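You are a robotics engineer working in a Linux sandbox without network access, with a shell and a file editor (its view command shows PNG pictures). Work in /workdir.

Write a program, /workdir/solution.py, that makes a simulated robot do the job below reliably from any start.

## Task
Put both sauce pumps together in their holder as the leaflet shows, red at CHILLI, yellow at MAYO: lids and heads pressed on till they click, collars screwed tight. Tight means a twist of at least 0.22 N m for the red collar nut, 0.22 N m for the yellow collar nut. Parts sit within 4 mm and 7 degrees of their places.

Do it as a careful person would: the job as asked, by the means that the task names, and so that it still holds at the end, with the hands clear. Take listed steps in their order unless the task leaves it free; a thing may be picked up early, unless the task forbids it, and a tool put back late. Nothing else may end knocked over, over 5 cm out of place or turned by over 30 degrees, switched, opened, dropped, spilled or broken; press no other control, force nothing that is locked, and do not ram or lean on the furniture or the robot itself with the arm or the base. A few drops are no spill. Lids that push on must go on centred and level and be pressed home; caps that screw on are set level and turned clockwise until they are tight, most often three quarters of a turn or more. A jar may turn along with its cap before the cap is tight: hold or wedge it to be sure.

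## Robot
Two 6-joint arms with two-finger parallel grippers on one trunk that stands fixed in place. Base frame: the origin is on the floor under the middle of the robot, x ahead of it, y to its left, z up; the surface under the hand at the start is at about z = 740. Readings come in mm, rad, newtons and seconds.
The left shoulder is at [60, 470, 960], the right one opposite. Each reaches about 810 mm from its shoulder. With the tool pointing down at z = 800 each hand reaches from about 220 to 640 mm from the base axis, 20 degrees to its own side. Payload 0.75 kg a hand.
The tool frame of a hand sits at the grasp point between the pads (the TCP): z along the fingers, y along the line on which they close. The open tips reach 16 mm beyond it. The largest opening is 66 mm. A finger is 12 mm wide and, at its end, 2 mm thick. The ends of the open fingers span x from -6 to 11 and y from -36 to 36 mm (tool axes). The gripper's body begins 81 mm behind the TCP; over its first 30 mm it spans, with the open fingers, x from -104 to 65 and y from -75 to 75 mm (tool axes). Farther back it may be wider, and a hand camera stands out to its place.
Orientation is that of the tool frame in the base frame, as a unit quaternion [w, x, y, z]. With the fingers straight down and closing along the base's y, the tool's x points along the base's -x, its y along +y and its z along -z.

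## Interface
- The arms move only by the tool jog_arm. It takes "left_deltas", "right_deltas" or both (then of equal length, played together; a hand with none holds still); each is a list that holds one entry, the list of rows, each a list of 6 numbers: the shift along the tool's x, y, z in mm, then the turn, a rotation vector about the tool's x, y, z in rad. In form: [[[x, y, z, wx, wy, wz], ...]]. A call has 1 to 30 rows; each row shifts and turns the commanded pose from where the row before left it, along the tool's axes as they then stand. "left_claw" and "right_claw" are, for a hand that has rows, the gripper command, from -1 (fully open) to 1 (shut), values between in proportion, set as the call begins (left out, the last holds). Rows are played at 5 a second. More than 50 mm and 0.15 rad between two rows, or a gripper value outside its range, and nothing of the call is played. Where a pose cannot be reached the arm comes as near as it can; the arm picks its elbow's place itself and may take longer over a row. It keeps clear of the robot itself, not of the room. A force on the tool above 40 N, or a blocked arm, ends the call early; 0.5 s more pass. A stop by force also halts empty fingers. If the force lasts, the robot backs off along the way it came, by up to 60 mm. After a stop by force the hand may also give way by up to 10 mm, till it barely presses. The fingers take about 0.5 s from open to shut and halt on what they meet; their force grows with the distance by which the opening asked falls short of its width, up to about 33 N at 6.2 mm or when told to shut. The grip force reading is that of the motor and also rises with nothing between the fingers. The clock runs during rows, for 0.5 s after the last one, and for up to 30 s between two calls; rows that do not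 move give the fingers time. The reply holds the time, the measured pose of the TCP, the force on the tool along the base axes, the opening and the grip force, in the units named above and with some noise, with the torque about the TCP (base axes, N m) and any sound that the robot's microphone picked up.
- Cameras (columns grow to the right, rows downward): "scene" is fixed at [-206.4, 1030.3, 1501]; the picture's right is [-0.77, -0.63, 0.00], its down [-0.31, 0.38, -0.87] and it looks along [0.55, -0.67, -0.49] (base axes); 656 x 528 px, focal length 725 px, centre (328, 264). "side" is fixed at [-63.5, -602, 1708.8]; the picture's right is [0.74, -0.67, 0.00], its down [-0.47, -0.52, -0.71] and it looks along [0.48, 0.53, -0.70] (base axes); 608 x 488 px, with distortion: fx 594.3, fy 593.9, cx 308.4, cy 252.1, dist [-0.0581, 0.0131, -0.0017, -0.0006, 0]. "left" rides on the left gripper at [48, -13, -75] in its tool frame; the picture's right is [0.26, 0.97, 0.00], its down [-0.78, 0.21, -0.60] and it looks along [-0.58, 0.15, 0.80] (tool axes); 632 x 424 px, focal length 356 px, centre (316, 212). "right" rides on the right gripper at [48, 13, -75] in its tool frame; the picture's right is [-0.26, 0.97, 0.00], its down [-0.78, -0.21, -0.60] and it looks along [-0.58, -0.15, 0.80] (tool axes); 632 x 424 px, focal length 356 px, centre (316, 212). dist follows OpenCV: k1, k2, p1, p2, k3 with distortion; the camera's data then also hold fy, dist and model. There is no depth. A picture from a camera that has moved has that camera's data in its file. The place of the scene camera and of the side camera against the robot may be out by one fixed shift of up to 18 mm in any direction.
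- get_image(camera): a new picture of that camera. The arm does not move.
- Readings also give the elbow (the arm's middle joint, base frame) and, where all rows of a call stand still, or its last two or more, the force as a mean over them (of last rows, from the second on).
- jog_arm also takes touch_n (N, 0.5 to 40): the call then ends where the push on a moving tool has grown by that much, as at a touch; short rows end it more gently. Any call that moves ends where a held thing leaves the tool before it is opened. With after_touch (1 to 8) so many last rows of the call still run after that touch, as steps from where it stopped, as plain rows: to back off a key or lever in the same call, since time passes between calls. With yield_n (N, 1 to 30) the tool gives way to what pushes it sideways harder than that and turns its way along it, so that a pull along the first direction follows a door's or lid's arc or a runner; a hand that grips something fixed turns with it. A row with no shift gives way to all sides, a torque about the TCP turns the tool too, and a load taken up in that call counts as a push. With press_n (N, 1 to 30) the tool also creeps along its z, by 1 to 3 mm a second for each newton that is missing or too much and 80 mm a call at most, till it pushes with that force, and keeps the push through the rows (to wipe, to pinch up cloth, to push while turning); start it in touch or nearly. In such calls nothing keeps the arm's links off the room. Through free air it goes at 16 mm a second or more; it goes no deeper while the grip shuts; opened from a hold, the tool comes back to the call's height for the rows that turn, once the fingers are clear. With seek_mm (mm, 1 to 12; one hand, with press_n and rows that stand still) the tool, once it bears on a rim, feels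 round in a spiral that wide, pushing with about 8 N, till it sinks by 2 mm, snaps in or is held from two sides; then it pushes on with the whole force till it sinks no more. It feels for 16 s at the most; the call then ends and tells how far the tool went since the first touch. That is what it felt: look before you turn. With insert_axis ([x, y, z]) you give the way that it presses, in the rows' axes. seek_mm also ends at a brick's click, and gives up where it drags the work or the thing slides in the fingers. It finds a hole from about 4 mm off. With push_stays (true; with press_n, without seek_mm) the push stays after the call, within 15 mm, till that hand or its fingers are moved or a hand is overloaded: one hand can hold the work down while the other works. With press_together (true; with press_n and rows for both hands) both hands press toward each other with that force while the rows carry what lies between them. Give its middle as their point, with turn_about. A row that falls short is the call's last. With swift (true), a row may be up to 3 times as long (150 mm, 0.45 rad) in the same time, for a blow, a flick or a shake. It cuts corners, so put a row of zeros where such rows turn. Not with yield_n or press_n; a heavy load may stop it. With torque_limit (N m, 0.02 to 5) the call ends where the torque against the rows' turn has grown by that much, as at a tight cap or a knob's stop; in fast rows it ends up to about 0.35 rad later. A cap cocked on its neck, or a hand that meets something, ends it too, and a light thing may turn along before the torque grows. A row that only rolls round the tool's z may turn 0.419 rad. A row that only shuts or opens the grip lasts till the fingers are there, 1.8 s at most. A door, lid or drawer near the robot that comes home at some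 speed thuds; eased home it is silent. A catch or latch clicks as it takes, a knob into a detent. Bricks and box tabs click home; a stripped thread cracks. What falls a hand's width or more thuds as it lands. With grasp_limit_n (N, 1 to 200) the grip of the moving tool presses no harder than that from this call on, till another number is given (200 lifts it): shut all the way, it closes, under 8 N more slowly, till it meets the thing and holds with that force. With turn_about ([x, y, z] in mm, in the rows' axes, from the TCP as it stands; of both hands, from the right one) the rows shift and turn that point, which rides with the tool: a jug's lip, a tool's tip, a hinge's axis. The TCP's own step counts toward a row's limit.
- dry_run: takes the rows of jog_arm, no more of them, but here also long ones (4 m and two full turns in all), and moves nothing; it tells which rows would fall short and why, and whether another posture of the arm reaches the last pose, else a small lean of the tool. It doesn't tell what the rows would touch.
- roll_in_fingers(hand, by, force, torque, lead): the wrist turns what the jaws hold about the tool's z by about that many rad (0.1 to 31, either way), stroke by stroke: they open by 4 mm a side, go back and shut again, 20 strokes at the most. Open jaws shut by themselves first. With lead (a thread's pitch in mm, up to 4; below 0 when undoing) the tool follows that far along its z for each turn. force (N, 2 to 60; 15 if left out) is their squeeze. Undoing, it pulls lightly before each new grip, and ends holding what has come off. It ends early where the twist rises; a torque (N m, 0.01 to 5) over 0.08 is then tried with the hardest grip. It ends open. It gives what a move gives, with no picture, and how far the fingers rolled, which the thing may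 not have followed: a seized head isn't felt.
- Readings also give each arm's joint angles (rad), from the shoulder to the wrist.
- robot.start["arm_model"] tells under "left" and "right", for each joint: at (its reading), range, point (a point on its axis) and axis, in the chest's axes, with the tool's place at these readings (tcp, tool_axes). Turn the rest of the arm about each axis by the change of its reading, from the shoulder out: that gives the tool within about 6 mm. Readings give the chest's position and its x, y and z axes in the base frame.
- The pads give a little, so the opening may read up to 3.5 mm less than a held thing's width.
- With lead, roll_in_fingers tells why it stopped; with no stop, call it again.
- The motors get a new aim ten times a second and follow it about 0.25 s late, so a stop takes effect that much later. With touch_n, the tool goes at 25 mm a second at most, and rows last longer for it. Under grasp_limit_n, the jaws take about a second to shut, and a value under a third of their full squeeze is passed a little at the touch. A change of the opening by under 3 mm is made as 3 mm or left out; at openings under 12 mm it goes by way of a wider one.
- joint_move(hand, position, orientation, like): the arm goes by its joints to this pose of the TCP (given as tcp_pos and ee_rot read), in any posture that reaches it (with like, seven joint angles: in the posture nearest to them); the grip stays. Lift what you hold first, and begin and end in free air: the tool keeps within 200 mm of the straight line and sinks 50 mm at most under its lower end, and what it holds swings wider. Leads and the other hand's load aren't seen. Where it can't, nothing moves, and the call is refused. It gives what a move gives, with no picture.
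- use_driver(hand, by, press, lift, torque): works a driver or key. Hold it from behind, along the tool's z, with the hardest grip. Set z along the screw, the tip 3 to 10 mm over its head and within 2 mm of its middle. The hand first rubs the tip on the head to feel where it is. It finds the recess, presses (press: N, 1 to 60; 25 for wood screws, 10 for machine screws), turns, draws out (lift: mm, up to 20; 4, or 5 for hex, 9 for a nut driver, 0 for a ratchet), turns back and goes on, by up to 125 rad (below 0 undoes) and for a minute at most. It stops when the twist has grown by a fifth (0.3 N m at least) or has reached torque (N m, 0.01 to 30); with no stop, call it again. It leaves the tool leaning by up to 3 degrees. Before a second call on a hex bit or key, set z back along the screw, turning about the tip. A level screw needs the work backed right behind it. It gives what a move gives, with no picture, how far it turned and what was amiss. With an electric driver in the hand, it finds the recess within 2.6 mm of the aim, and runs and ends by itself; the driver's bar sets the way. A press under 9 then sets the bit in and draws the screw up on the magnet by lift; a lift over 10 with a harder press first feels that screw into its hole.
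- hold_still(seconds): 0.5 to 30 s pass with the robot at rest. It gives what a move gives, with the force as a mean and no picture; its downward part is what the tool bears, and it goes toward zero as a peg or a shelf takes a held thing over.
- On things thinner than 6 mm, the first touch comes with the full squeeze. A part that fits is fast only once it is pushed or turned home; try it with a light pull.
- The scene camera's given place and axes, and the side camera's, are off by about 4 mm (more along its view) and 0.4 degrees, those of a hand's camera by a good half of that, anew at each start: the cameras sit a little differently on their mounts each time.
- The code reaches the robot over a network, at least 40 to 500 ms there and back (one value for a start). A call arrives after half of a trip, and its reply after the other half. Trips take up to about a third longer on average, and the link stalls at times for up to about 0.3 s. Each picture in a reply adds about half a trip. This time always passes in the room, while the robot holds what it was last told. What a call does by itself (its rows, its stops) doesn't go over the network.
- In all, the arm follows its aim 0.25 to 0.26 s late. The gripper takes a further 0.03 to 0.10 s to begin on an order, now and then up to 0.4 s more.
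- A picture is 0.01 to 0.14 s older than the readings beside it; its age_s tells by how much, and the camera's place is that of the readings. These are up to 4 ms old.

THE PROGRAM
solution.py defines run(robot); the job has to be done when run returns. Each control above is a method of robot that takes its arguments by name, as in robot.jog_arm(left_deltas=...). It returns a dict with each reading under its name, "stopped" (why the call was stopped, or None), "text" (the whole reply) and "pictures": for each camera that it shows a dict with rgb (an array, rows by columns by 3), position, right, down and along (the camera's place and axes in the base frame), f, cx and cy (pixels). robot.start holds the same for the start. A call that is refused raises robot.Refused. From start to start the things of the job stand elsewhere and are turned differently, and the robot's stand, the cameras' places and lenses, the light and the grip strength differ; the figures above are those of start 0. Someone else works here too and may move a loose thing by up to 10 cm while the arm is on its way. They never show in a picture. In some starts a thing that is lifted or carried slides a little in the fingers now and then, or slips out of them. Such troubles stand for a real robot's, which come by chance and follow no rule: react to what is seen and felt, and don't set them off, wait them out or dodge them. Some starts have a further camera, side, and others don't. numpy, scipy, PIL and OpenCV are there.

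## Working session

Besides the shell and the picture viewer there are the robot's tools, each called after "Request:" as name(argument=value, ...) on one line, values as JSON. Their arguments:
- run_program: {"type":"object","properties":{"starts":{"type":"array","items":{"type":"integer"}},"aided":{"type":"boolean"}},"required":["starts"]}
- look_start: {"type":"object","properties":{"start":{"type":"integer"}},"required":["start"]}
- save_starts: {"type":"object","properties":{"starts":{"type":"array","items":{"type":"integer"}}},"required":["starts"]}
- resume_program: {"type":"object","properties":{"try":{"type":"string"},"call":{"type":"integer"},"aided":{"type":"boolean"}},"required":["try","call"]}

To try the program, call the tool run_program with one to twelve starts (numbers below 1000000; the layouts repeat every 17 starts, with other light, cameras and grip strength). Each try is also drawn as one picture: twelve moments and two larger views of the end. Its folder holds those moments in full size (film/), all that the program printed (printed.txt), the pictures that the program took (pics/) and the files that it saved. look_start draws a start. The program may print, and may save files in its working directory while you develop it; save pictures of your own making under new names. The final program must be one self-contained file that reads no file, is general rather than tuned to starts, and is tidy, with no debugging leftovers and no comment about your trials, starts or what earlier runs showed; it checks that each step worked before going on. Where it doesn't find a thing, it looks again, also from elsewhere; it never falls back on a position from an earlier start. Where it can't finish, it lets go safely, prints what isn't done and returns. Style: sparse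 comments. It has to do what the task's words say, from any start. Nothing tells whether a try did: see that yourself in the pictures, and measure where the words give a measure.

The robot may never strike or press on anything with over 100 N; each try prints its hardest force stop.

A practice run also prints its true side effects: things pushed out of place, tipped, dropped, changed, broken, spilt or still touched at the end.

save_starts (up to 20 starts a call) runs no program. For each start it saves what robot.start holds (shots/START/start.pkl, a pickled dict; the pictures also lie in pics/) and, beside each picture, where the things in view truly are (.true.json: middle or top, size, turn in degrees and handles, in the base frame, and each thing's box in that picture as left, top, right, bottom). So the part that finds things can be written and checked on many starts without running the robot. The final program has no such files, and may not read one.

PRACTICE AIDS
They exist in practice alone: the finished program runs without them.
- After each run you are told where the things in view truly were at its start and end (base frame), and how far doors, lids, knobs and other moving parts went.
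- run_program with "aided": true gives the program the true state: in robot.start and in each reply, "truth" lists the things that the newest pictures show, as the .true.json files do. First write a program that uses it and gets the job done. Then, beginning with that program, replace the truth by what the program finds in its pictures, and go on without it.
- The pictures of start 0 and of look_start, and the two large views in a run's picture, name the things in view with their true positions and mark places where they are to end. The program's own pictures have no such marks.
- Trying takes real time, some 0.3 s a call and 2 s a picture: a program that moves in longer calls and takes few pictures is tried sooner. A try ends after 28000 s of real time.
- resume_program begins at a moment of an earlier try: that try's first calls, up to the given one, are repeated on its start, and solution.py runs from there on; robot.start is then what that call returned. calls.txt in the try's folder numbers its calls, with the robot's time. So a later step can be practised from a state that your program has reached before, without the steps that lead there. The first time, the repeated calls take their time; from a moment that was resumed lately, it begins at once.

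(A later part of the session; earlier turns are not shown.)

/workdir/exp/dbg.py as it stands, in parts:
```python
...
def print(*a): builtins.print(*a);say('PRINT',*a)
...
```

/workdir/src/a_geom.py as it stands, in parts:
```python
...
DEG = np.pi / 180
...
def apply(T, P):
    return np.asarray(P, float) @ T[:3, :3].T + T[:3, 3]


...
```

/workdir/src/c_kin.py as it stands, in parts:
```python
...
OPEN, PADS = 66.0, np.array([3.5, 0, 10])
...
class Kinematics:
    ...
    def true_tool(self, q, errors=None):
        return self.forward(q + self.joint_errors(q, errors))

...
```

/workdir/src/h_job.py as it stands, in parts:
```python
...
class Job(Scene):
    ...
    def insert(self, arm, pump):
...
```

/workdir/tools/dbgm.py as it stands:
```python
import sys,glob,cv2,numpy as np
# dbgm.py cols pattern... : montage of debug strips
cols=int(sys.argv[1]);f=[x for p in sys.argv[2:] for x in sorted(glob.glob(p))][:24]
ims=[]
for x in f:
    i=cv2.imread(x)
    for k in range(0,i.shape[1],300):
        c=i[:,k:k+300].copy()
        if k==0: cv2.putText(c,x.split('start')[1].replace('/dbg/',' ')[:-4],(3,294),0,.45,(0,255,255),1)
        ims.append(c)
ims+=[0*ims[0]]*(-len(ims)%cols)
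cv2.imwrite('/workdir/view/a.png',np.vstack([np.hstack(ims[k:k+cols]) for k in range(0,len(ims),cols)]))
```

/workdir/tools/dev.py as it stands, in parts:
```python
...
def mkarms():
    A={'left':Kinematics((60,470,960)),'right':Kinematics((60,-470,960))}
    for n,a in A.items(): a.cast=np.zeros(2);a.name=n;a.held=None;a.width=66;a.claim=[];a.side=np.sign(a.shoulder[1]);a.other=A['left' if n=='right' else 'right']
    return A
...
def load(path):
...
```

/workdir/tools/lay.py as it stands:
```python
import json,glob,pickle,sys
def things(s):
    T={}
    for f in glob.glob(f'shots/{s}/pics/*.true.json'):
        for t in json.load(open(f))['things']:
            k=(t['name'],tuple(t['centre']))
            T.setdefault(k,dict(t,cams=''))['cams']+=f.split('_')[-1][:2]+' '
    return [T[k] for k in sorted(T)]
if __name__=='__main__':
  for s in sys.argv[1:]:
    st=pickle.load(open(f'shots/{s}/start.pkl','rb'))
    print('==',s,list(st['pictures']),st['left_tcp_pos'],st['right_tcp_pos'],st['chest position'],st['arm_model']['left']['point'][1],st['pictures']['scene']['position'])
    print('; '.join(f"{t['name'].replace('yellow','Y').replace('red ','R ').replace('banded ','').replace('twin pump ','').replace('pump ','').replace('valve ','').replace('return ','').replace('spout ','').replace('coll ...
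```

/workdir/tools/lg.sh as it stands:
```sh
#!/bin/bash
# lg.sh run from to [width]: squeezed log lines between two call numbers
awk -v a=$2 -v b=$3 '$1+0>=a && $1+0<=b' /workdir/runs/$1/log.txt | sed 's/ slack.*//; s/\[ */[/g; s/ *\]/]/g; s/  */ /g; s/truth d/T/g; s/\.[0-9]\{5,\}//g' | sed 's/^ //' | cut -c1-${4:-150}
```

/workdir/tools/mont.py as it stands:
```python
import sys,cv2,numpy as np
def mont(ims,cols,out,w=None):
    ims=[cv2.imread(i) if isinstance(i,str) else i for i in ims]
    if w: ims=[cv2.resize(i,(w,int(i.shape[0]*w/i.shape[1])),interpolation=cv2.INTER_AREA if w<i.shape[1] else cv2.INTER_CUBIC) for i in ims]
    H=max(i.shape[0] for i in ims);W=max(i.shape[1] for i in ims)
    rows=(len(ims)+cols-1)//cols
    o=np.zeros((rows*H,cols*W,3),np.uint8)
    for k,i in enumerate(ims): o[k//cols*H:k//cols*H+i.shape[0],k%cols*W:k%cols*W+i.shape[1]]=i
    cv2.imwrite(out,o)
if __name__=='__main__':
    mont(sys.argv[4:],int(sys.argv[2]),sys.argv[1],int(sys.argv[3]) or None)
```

```bash
cd /workdir && tools/lg.sh 035_start12 740 804 210 | grep -E "match|fit|seat" | tail -11; tools/lg.sh 035_start12 534 562 190 | grep -v settle | head -14; python3 tools/dbgm.py 2 runs/035_start12/dbg/0804*check*.jpg runs/035_start0/dbg/0885*check*.jpg runs/035_start12/dbg/0559*.jpg runs/035_start0/dbg/0683*.jpg runs/035_start3/dbg/1128*.jpg runs/035_start3/dbg/111*.jpg
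```

```text
763 fit plunger 0.71/282 d[-0. 0. -0.4 0.8 0.2 0.2] | holder 0.78/126 d[-0. -0.6 -0. 0. 0. -0.6] | jar 0.92/112 d[1.2 -0.4 -0.4 0.2 -0.7 -0.] | lid 0.81/362 d[-0.2 -1.2 0.8 0.2 -0.5 -0.] | barrel 0.81/192 d[0.5
776 match red plunger 0.80 d[1.8 0.3 -2.9 -0.5 0.7 0.2] T[-0.8 -0.5 -2.9] y-32 t0
776 fit plunger 0.88/155 d[1.8 0.3 -3.5 -0.8 0.4 0.3] | holder 0.81/126 d[-0.5 0.6 0. 0. 0. 0.5] | jar 0.96/79 d[-0.8 -0. 0.4 0. 0.4 0.] | lid 0.80/218 d[-0.5 -0.1 0.2 -0.2 -0.5 -0.] | barrel 0.68/132 d[0.7 -1.
786 match red plunger 0.77 d[0.7 -0.8 0. 0.5 0.6 -0.8] T[0. 0.4 -2.7] y-31 t1
786 fit plunger 0.85/154 d[0.6 -0.8 -0.3 0.4 0.4 -0.8] | holder 0.82/129 d[0. -0.1 0. 0. 0. 0.] | jar 0.95/86 d[0.3 -0.6 0.3 0. 0.3 0.] | lid 0.85/217 d[0.7 -0.7 0.3 -0.1 0.2 0.] | barrel 0.68/131 d[1. -0.6 0.3
797 match red plunger 0.72 d[1.5 0.8 1.3 0. 2.4 -0.] T[-1.7 0.2 -1.1] y-31 t2
797 fit plunger 0.77/142 d[1.5 0.9 1.9 0. 2.7 -0.] | holder 0.82/51 d[0.5 2.5 0. 0. 0. -0.1] | jar 0.97/55 d[-0.1 -0.5 0.3 -0.1 0.1 0.] | lid 0.86/192 d[0.8 -1.2 0.4 0.3 0.2 0.] | barrel 0.73/133 d[0.3 -0.6 0.2
804 match red plunger 0.68 d[-1. 0.5 2.1 -0.6 -0.9 5.4] T[-2.5 0.4 -3.6] y-31 t0
804 fit plunger 0.77/154 d[-1.2 -0. 2.2 -0.5 -0.7 5.4] | holder 0.94/13 d[0.4 -4.2 0. 0. -0. -0.1] | jar 0.00/0 d[-0. -0.2 0. 0. 0. 0.] | lid 0.92/118 d[-0.1 -0.4 -0.3 -0. 0.5 0.] | barrel 0.85/96 d[-0.9 -0.1 -
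804 match red plunger 0.69 d[0.2 0.5 -0.1 -0. -0.2 0.9] T[-2.5 0.4 -3.6] y-31 t0
804 check_seat left red plunger (5) True [0.1 0.9 3.7 0.6 0.5 56.3]
534 fit ball 0.57/32 d[0.9 1.3 -62.5 11.8 26.3 -117.8] | holder 0.94/92 d[-0.3 0.7 0. -0. 0. -0.3] | jar 0.00/0 d[-0.7 0.6 0. 0. 0. 0.] | lid 0.98/121 d[-0. -0.3 -0.3 -0.4 0. -0.] | barrel 0
534 ball T0 T[-1.2 0.9 0.] y176 t31 | holder T0 T[-1.5 -0.1 0.] y-85 t0 | jar T0 T[-1.1 -0.1 -0.4] y-65 t0 | lid T0 T[-1.6 0.5 0.] y-88 t0 | barrel T0 T[-1.4 1. -0.4] y-109 t0
534 check_seat right ball (6) True [-0.6 -0.1 -0. 0. -0. 0.3]
534 install spring [t=834]
534 take left spring 
540 match spring 0.68 d[-0.9 -0.4 -0. -0.1 -0. -1.5] T[-1.5 0.6 -0.1] y75 t0
540 confirm spring (0) True
544 reach_round left (4) lean 16 miss [-0.9 0.6 -0.2]
545 shut left (1) 19.0
546 insert left 
559 match spring 0.54 d[-2.8 1. -1.8 -1.3 -7.8 -0.] T[-0.3 -0.3 -2.1] y35 t0
559 fit spring 0.57/182 d[-2.8 1. -1.9 -1.5 -7.8 0.] | holder 0.86/67 d[0.5 -0. 0. 0. -0. 0.2] | jar 0.75/116 d[-0.1 -0.6 -0.3 -0. -0.1 -0.] | lid 0.87/373 d[0.4 -0.6 1. 0.7 0.1 -0.] | barre
559 spring T8 T[-0.2 -0.3 -2.1] y35 t0 | holder T0 T[-2.1 -0.1 -0.] y-85 t0 | jar T0 T[-1.8 0.5 -0.8] y-118 t0 | lid T1 T[-2.2 0.4 -0.6] y-88 t0 | barrel T1 T[-1.7 -0.3 -0.1] y-86 t0
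559 inspect left (10) lean 17
```

View /workdir/view/a.png

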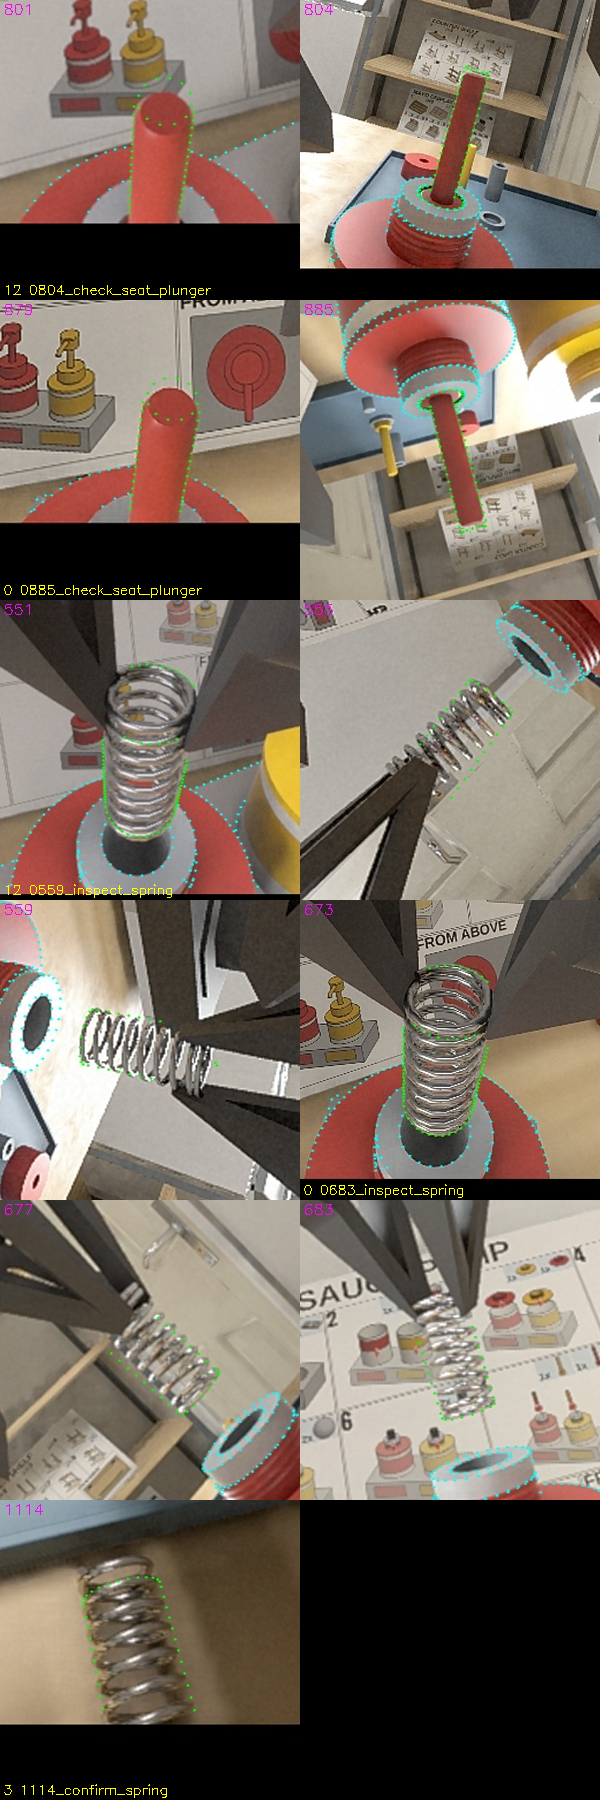

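```bash
cd /workdir && tools/lg.sh 035_start9 1020 1234 400 | grep -E "screw|begin|shut|nut T|!!|settle|PRINT" | sed 's/| holder.*| jar/| jar/; s/| lid.*//' | cut -c1-110 | awk 'NR<8 || NR>28' | head -50
```

```text
1023 nut T0 T[-8.8 -2.7 0.5] y94 t0 | jar T0 T[-10.2 -4.5 0.5] y-84 t0 
1024 settle (0) [0.1 -1. 1.1 0. -0. 0.1]
1025 settle (0) [-0.6 -0.5 -0.9 -0.1 0. 0.1]
1025 begin red nut (6) left -60 lean 40
1026 shut left (1) 49.7
1034 nut T0 T[-8.9 -2.7 0.] y34 t0 | jar T0 T[-11. -4.7 0.5] y-91 t0 
1035 settle (1) [-1. -0.9 -1.1 -0.2 -0.3 -0.2]
1106 shut left (1) 49.4
1114 nut T0 T[-8.5 -3. -0.] y-90 t0 | jar T0 T[-14.9 -5. 0.5] y-103 t0 
1115 settle (1) [-0.4 -0.6 0. -0.1 -0.2 0.1]
1116 shut left (1) 49.4
1124 nut T0 T[-8.4 -2.6 0.4] y-151 t0 | jar T0 T[-16. -5.1 0.5] y-103 t0 
1125 settle (1) [-1.1 -0.7 0. -0.3 -0.4 -0.1]
1126 shut left (1) 49.4
1134 nut T0 T[-8.5 -2.1 -0.1] y149 t0 | jar T0 T[-16.6 -4.2 0.5] y-103 t0 
1134 settle (0) [-1.2 -0.7 0.1 -0.2 -0.1 -0.1]
1135 shut left (1) 49.4
1143 nut T0 T[-8.4 -2.9 0.4] y89 t0 | jar T0 T[-16.9 -5.1 0.5] y-103 t0 
1143 settle (0) [-1.4 -0.2 -1. -0. -0.2 0.2]
1144 shut left (1) 49.7
1152 nut T0 T[-8.6 -2.1 -0.1] y28 t0 | jar T0 T[-17.7 -4.4 0.5] y-104 t0 
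1153 settle (1) [-0.5 0.1 0.2 -0.4 -0.3 -0.3]
1154 shut left (1) 49.7
1162 nut T0 T[-9. -2.7 0.4] y-31 t0 | jar T0 T[-18.4 -5. 0.5] y-104 t0 
1162 settle (0) [-1.4 0.6 0.1 -0.3 -0. 0.]
1163 shut left (1) 49.4
1171 nut T0 T[-8.9 -2.2 0.9] y-91 t0 | jar T0 T[-19.2 -4.4 0.5] y-105 t0 
1171 settle (0) [-1.3 0. 0.4 -0.3 -0. -0.]
1172 shut left (1) 49.4
1180 nut T0 T[-8.8 -2.7 0.4] y-151 t0 | jar T0 T[-19.5 -4.8 0.5] y-105 t0 
1180 settle (0) [-1.4 -0.5 1.3 -0.2 -0.2 0.3]
1181 shut left (1) 49.4
1189 nut T0 T[-8.7 -3.3 0.9] y149 t0 | jar T0 T[-19.6 -5.3 0.5] y-105 t0 
1192 settle (3) [0. 0.7 -3. -1.1 -0.2 -0.8]
1193 shut left (1) 49.7
1204 nut T0 T[-8.7 -1. 0.5] y89 t0 | jar T0 T[-11.2 -3.8 1.2] y-105 t0 
1214 settle (3) [2.7 2.8 0.5 -0.3 -0.9 0.9]
1220 settle (5) [1.8 -0.5 2.1 -0.2 -0.6 0.3]
1234 nut T1 T[-6.5 -0.2 -34.4] y112 t129 | jar T0 T[12.9 -58.7 93.2] y-47 t129 
1234 PRINT the holder is no longer where it was; trying again
```

```bash
cd /workdir && tools/lg.sh 035_start9 1193 1234 130 | grep -v -E "match|confirm"; cat > tools/cl.py <<'E'
import sys; sys.path.insert(0,'tools')
from dev import *
np.set_printoptions(precision=1)
d,a0,b0=sys.argv[1],int(sys.argv[2]),int(sys.argv[3]);A=mkarms();D=pickle.load(open(sorted(glob.glob(f'runs/{d}/dbg/*.pkl'))[-1],'rb'))
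for a,e in zip(A.values(),D['errors']): a.errors=e
for c in pickle.load(open(f'runs/{d}/calls.pkl','rb')):
    if a0<=c['n']<=b0:
        a=A[c['h']];T=a.true_tool(c['q']);print(c['n'],c['h'][0],'>'.join(x for x in c['by'][-4:] if x not in('play','follow')),apply(T,16*Z).round(),c['F'].round(),(c['M']*100).round(),c['w'],(c['aim']-c['q'])/DEG)
E
python3 tools/cl.py 035_start9 1214 1233 | sed 's/\.\([] ]\)/\1/g; s/  */ /g'; tools/lg.sh 035_start11 2800 2840 130 | grep -v -E "match|confirm|fit" | tail -12
```

```text
1193 shut left (1) 49.7
1204 fit nut 0.77/211 d[1.1 -2.3 -0.5 -0.3 -0.4 -2.9] | holder 0.62/26 d[-6.4 -3.8 -0. -0. -0. -0.4] | jar 0.87/74 d[-7.8 -1.7 -0.
1204 nut T0 T[-8.7 -1. 0.5] y89 t0 | holder T0 T[-10.4 -1. -0.] y-91 t0 | jar T0 T[-11.2 -3.8 1.2] y-105 t0 | lid T1 T[-9.1 -2.6 0
1204 check_seat left red nut (6) True [-4.6 -0.7 -0.6 -0.4 -0.3 53.4]
1204 tighten red nut 
1206 > [331.8 -478.5 1037.3] [3.3 0.2 0.] [-6. -3. -4.] 66.0 T[-9.1 -2.6 0.5] y-60 t0 T[-8.9 -1.1 0.6] y89 t0
1207 > [448.5 99.1 1145.5] [5.1 -2.5 0.6] [-5. -2. -4.] 10.8 T[-108.1 99.4 196.5] y-60 t3 T[-107.9 101.9 196.6] y89 t3
1209 > [518.8 46.3 976.7] [-1.2 0.6 0.] [34. 13. -36.] 10.6 T[-58.1 -19.6 71.5] y50 t60 T[-53.9 -5.1 63.6] y-169 t60
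1211 > [532.9 34.4 903.1] [-8.8 4.1 1.6] [-18. -4. -57.] 13.2 T[-30.1 -40.6 48.5] y-147 t101 T[-27.9 -24.1 29.6] y144 t101
1212 > [536.6 33.9 910.9] [-5.4 3.1 -0.4] [-2. -11. -34.] 12.2 T[-21.1 -41.6 57.5] y-158 t101 T[-19.9 -25.1 38.6] y126 t101
1213 > [536.7 34.1 910.9] [-4.2 0.7 -0.4] [3. -8. -27.] 12.2 T[-21.1 -41.6 57.5] y-158 t101 T[-19.9 -24.1 38.6] y126 t101
1214 > [537.4 34.7 910.7] [-2. -0.5 0.2] [-6. 4. -47.] 12.2 T[-21.1 -40.6 57.5] y-158 t101 T[-19.9 -24.1 38.6] y125 t101
1214 settle (3) [2.7 2.8 0.5 -0.3 -0.9 0.9]
1215 > [537.2 36.1 884.2] [-2.2 -0.2 1.6] [-12. -7. -41.] 12.0 T[-21.1 -36.6 42.5] y-127 t111 T[-19.9 -20.1 20.6] y128 t111
1216 > [536.1 36.8 880.8] [-0.2 -0.5 0.9] [-13. -3. -41.] 12.0 T[-22.1 -35.6 40.5] y-124 t112 T[-20.9 -19.1 18.6] y128 t112
1217 > [536.9 37.5 880.] [-2.1 -0.6 0.1] [-15. -8. -48.] 12.0 T[-21.1 -33.6 39.5] y-124 t112 T[-19.9 -18.1 18.6] y128 t112
1218 > [537.6 36.8 880.8] [-2.2 0.1 1.5] [1. -5. -37.] 12.0 T[-19.1 -34.6 41.5] y-127 t112 T[-18.9 -18.1 19.6] y125 t112
1219 > [537.5 38. 881.] [-6.2 2.5 -0.1] [-13. -15. -39.] 12.0 T[-20.1 -33.6 41.5] y-126 t112 T[-18.9 -17.1 19.6] y126 t112
1220 > [538. 38. 881.] [-5.3 2. 0.] [-10. -4. -42.] 12.0 T[-19.1 -33.6 41.5] y-127 t112 T[-17.9 -17.1 19.6] y125 t112
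1220 settle (5) [1.8 -0.5 2.1 -0.2 -0.6 0.3]
1221 > [538.4 37.8 871.1] [-1.2 -0.2 1.9] [-8. -7. -38.] 12.2 T[-19.1 -31.6 35.5] y-119 t116 T[-17.9 -16.1 13.6] y125 t116
1222 > [537.7 38.3 866.9] [-2.5 1.4 1.4] [-7. -8. -42.] 12.0 T[-20.1 -30.6 33.5] y-115 t117 T[-18.9 -15.1 10.6] y126 t117
1222 descend (2) [2.1 -0.8 0.2] F[-2.5 1.4 1.4] 
1222 touch (18) left lean 40
1223 > [532.5 42.6 850.4] [-2.4 -0.3 1.3] [-14. -11. -21.] 11.5 T[-22.1 -23.6 22.5] y-102 t122 T[-21.9 -8.1 -1.4] y130 t122
1224 > [533.6 52.3 822.] [0.9 0.2 -1.] [17. 16. 7.] 9.1 T[-6.1 -6.6 -1.5] y-105 t123 T[-10.9 6.9 -25.4] y127 t123
1225 > [538.3 49.6 810.4] [-2.6 2.2 8.2] [28. 11. 1.] 9.1 T[-2.1 -7.6 -9.5] y-107 t129 T[-5.9 4.9 -35.4] y118 t129
1226 > [541.2 47.3 810.1] [-8.5 9. 22.4] [2. -2. 3.] 9.1 T[-0.1 -9.6 -8.5] y-109 t129 T[-3.9 3.9 -34.4] y116 t129
1227 > [541.3 47.3 810.2] [-3.6 5.5 26.3] [-2. -9. 15.] 9.1 T[-0.1 -9.6 -8.5] y-109 t129 T[-3.9 2.9 -34.4] y116 t129
1228 > [541.3 47.3 810.2] [-3.7 6.4 28.3] [-6. -8. 5.] 9.1 T[-0.1 -9.6 -8.5] y-109 t129 T[-3.9 3.9 -34.4] y116 t129
1229 > [541.2 47.3 810.1] [-3.6 6.3 27.8] [-5. -6. 3.] 9.1 T[-0.1 -9.6 -8.5] y-109 t129 T[-3.9 3.9 -34.4] y116 t129
1231 > [500.4 -58.7 1059.6] [-4.1 -3.3 -1.7] [-4. 3. 0.] 66.0 T[-0.1 -9.6 -8.5] y-110 t129 T[-3.9 2.9 -34.4] y115 t129
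1232 > [553.5 -11.3 943.3] [-5. -3.8 0.2] [-7. -1. 0.] 66.0 T[-0.1 -9.6 -8.5] y-111 t129 T[-3.9 2.9 -34.4] y112 t129
1233 > [553.7 -10.8 943.6] [-3. -2. 0.8] [-9. 0. -1.] 66.0 T[-0.1 -9.6 -8.5] y-111 t129 T[-3.9 2.9 -34.4] y112 t129
1234 fit nut 0.26/69 d[2.7 3.1 0. -0. -0.2 0.] | holder 0.00/0 d[2.9 2.9 0. 0. 0. 0.] | jar 0.00/0 d[2.9 2.9 0. 0. 0. 0.] | lid 0.
1234 nut T1 T[-6.5 -0.2 -34.4] y112 t129 | holder T0 T[-13.4 -3.9 -0.] y-91 t0 | jar T0 T[12.9 -58.7 93.2] y-47 t129 | lid T1 T[-2
1234 PRINT the holder is no longer where it was; trying again
1234 back_off 
1214 l tighten>touch>settle>correct [540 25 898] [-2 -0 0] [ -6 4 -47] 12.2 [ 1.2 -1.4 0.1 -0.1 -0.9 -0.4]
1215 l tighten>touch>move [540 26 872] [-2 -0 2] [-12 -7 -41] 12.0 [ 0.8 -1.2 1 -0.3 -1.5 -0 ]
1216 l tighten>touch>settle>correct [539 27 868] [-0 -0 1] [-13 -3 -41] 12.0 [ 0.9 -1.2 0.6 -0 -1.1 -0.4]
1217 l tighten>touch>settle>correct [539 28 868] [-2 -1 0] [-15 -8 -48] 12.0 [ 1.1 -1.3 0.6 -0.7 -1.3 -0.1]
1218 l tighten>touch>settle>correct [540 27 869] [-2 0 2] [ 1 -5 -37] 12.0 [ 1 -1.3 0.5 -0.5 -1.1 -0.2]
1219 l tighten>touch>settle>correct [540 28 869] [-6 2 -0] [-13 -15 -39] 12.0 [ 1 -1.3 -0.1 -0.3 -1.1 -0.4]
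1220 l tighten>touch>settle>correct [541 28 869] [-5 2 0] [-10 -4 -42] 12.0 [ 1 -1.4 -0.3 -0.4 -1 -0.3]
1221 l tighten>touch>descend [541 28 859] [-1 -0 2] [ -8 -7 -38] 12.2 [ 0.8 -0.9 0.5 -0.7 -1.1 0.2]
1222 l tighten>touch>descend [540 28 855] [-2 1 1] [ -7 -8 -42] 12.0 [ 0.8 -1 0.3 -0.8 -1.1 0.2]
1223 l fasten>tighten>bear_down [535 33 838] [-2 -0 1] [-14 -11 -21] 11.5 [ 0.7 -1.1 0.4 -0.4 -0.7 0.2]
1224 l fasten>tighten>bear_down [536 43 809] [ 1 0 -1] [17 16 7] 9.1 [-0.1 -1.2 0.1 -0.6 -0.5 0.7]
1225 l fasten>tighten>bear_down [541 40 798] [-3 2 8] [28 11 1] 9.1 [-0.8 0.5 0.4 -0.7 -0.8 1.5]
1226 l fasten>tighten>bear_down [544 38 798] [-8 9 22] [ 2 -2 3] 9.1 [-0.9 1.9 0.9 0.1 -0.7 1.1]
1227 l fasten>tighten>bear_down [544 38 798] [-4 6 26] [-2 -9 15] 9.1 [-1 2.5 2.2 0.5 -0.5 0.7]
1228 l fasten>tighten>bear_down [544 38 798] [-4 6 28] [-6 -8 5] 9.1 [-1 2.5 2.1 0.7 -0.5 0.6]
1229 l fasten>tighten>bear_down [544 38 798] [-4 6 28] [-5 -6 3] 9.1 [-1 2.5 2.1 0.7 -0.5 0.6]
1231 r begin>travel>move [ 505 -50 1047] [-4 -3 -2] [-4 3 0] 66.0 [ 0.2 -1.1 -0.8 0.2 -0.1 -0.3]
1232 r begin>travel>move [558 -2 931] [-5 -4 0] [-7 -1 0] 66.0 [ 0.4 -1.5 0.5 0.3 -0.8 0.1]
1233 r begin>look>look>wait [558 -2 931] [-3 -2 1] [-9 0 -1] 66.0 [ 0.4 -1.5 0.5 0.2 -0.6 0.1]
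2821 nut T1 T[6.3 1.7 0.] y91 t0 | holder T0 T[7.1 2.8 -0.2] y-116 t0 | jar T0 T[6.2 3.6 0.5] y-108 t0 | lid T1 T[6.4 2.2 -0.3] y-
2822 settle (1) [-0.4 -0.5 -1.4 0.1 -0.4 -0.2]
2823 shut right (1) 49.6
2834 nut T1 T[5.7 0.8 0.4] y-19 t0 | holder T0 T[6. 0.1 -0.2] y-116 t0 | jar T0 T[5.1 1.8 0.2] y154 t0 | lid T0 T[5.4 1.2 0.1] y14
2834 check_seat right yellow nut (6) True [-1. 1.6 -0.4 -1.2 0.3 -170.1]
2834 tighten yellow nut 
2836 > [333.6 482.1 1039.1] [2.5 0. 1.9] [-3. 3. -6.] 65.6 T[5.4 1.2 0.1] y144 t0 T[5.6 0.9 0.4] y-19 t0
2837 > [375.8 -73.2 1067.3] [3.5 5.3 -0.8] [5. 1. -3.] 10.6 T[-32.6 -46.8 113.1] y148 t5 T[-33.4 -47.1 113.4] y-15 t5
2839 > [398.9 -115.5 1109.8] [5. 3.3 -0.2] [-11. -13. -2.] 10.6 T[-39.6 -55.8 165.1] y93 t22 T[-36.4 -61.1 163.4] y-70 t22
2840 > [487.9 -92.6 952.] [16.4 -5.8 21.5] [9. 40. 4.] 13.4 T[32.4 -25.8 23.1] y86 t40 T[40.6 -32.1 18.4] y-78 t40
2840 PRINT the right arm does not get to its goal; trying again
2840 back_off 
```

```bash
cd /workdir && cat > tools/tw.py <<'E'
import sys; sys.path.insert(0,'tools')
from dev import *
import re
d=sys.argv[1];A=mkarms();D=pickle.load(open(sorted(glob.glob(f'runs/{d}/dbg/*.pkl'))[-1],'rb'));L={}
for a,e in zip(A.values(),D['errors']): a.errors=e
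for l in open(f'runs/{d}/log.txt'):
    w=l.split()
    if len(w)>1 and w[1]=='>': L[int(w[0])]=[int(x) for x in re.findall(r' y(-?\d+)',l)]
    if len(w)>1 and w[1] in('begin','touch'): L[-int(w[0])]=' '.join(w)
row=[];k=0
for c in pickle.load(open(f'runs/{d}/calls.pkl','rb')):
    if 'twists' in c['by']:
        R=A[c['h']].true_tool(c['q'])[:3,:3];row.append((c['n'],int(100*(c['M']+np.cross(c['F'],R@PADS)/1000)[2]),c['w'],c['F']))
    elif row:
        print(row[0][0],row[-1][2],*[r[1] for r in row],'lid,nut',L.get(row[0][0]-1),L.get(row[-1][0]),row[-1][3].round());row=[];k+=1
        if k>=int(sys.argv[2]): break
    if 'bear_down' in c['by'] and 'tighten' in c['by']: print(c['F'].round(),end='')
    if -c['n'] in L: print(L[-c['n']])
E
python3 tools/tw.py 035_start11 16; python3 tools/tw.py 035_start11 999 | tail -5
```

```text
1122 begin red nut (10) left -120 lean 16
1234 touch (10) right lean 48
[ 1.  3. 10.][-1. -0. 14.][-2. -3. 15.][-2. -3. 19.][ 0.  3. 24.][ 1.  2. 24.][ 1.  3. 27.]1252 begin red nut (11) left -30 lean 40
1253 65.6 2 4 10 8 7 9 7 9 10 lid,nut [176, -168] [176, -168] [-6.  3.  0.]
1268 49.6 -4 17 23 26 31 34 38 44 11 lid,nut [176, -168] [155, 162] [-5.  2. -1.]
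1285 49.6 2 12 12 9 10 14 14 14 13 lid,nut [155, 161] [124, 130] [-4.  2.  0.]
1300 49.6 1 7 11 11 11 9 14 11 11 lid,nut [124, 130] [94, 100] [-6.  2.  1.]
1315 49.6 3 5 17 11 11 9 17 16 12 lid,nut [94, 100] [63, 70] [-4.  1.  1.]
1332 49.6 1 11 12 13 15 14 11 3 11 lid,nut [63, 69] [32, 39] [-4.  2.  0.]
1347 49.6 2 8 8 12 15 15 11 10 18 lid,nut [32, 39] [2, 9] [-4.  2.  0.]
1373 touch (6) right lean 48
[ 2.  2. 10.][-3. -3. 10.][-2. -2. 15.][-2. -1. 17.][-0.  1. 21.][-1. -1. 22.][-2. -4. 22.]1389 begin red nut (9) left -30 lean 32
1390 65.6 2 5 8 1 7 4 6 9 5 lid,nut [2, 9] [2, 9] [-6.  4. -0.]
1405 50.6 1 23 25 30 30 27 37 48 12 lid,nut [2, 9] [-28, -22] [-4.  2.  0.]
1421 50.2 4 6 9 7 12 10 14 14 12 lid,nut [-29, -23] [-59, -53] [-5.  3. -0.]
1437 49.9 0 8 8 9 7 9 4 8 7 lid,nut [-59, -53] [-90, -84] [-7.  5. -1.]
1452 49.9 2 6 14 10 13 10 14 10 11 lid,nut [-90, -84] [-121, -115] [-6.  3. -1.]
1467 49.9 7 5 12 11 8 8 18 11 14 lid,nut [-120, -114] [-151, -145] [-4.  2.  1.]
1482 49.9 3 8 9 8 9 14 12 10 10 lid,nut [-151, -145] [180, -174] [-5.  2. -2.]
1510 touch (6) right lean 48
[ 1.  1. 10.][ 1.  4. 14.][-1. -4. 15.][ 1.  3. 22.][-1.  0. 24.][-2. -2. 24.][-1. -0. 24.]1525 begin red nut (8) left -30 lean 16
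1526 65.9 -4 9 7 11 5 6 11 12 8 lid,nut [-179, -173] [-179, -173] [-6.  5. -0.]
1541 50.6 2 23 34 35 34 35 43 13 11 lid,nut [-179, -173] [152, 157] [-6.  4.  0.]
2586 65.9 -1 10 10 7 3 6 6 lid,nut [42, 44] [42, 44] [-4.  3.  0.]
2598 49.6 8 23 26 33 20 25 25 lid,nut [42, 45] [33, 35] [-4.  2. -1.]
2611 50.6 0 31 27 28 24 25 35 lid,nut [33, 36] [14, 16] [-6.  2. -0.]
2624 49.6 18 26 27 33 36 41 44 lid,nut [14, 17] [6, 8] [-6.  2.  0.]
2711 begin yellow nut (9) right -110 lean 16
```

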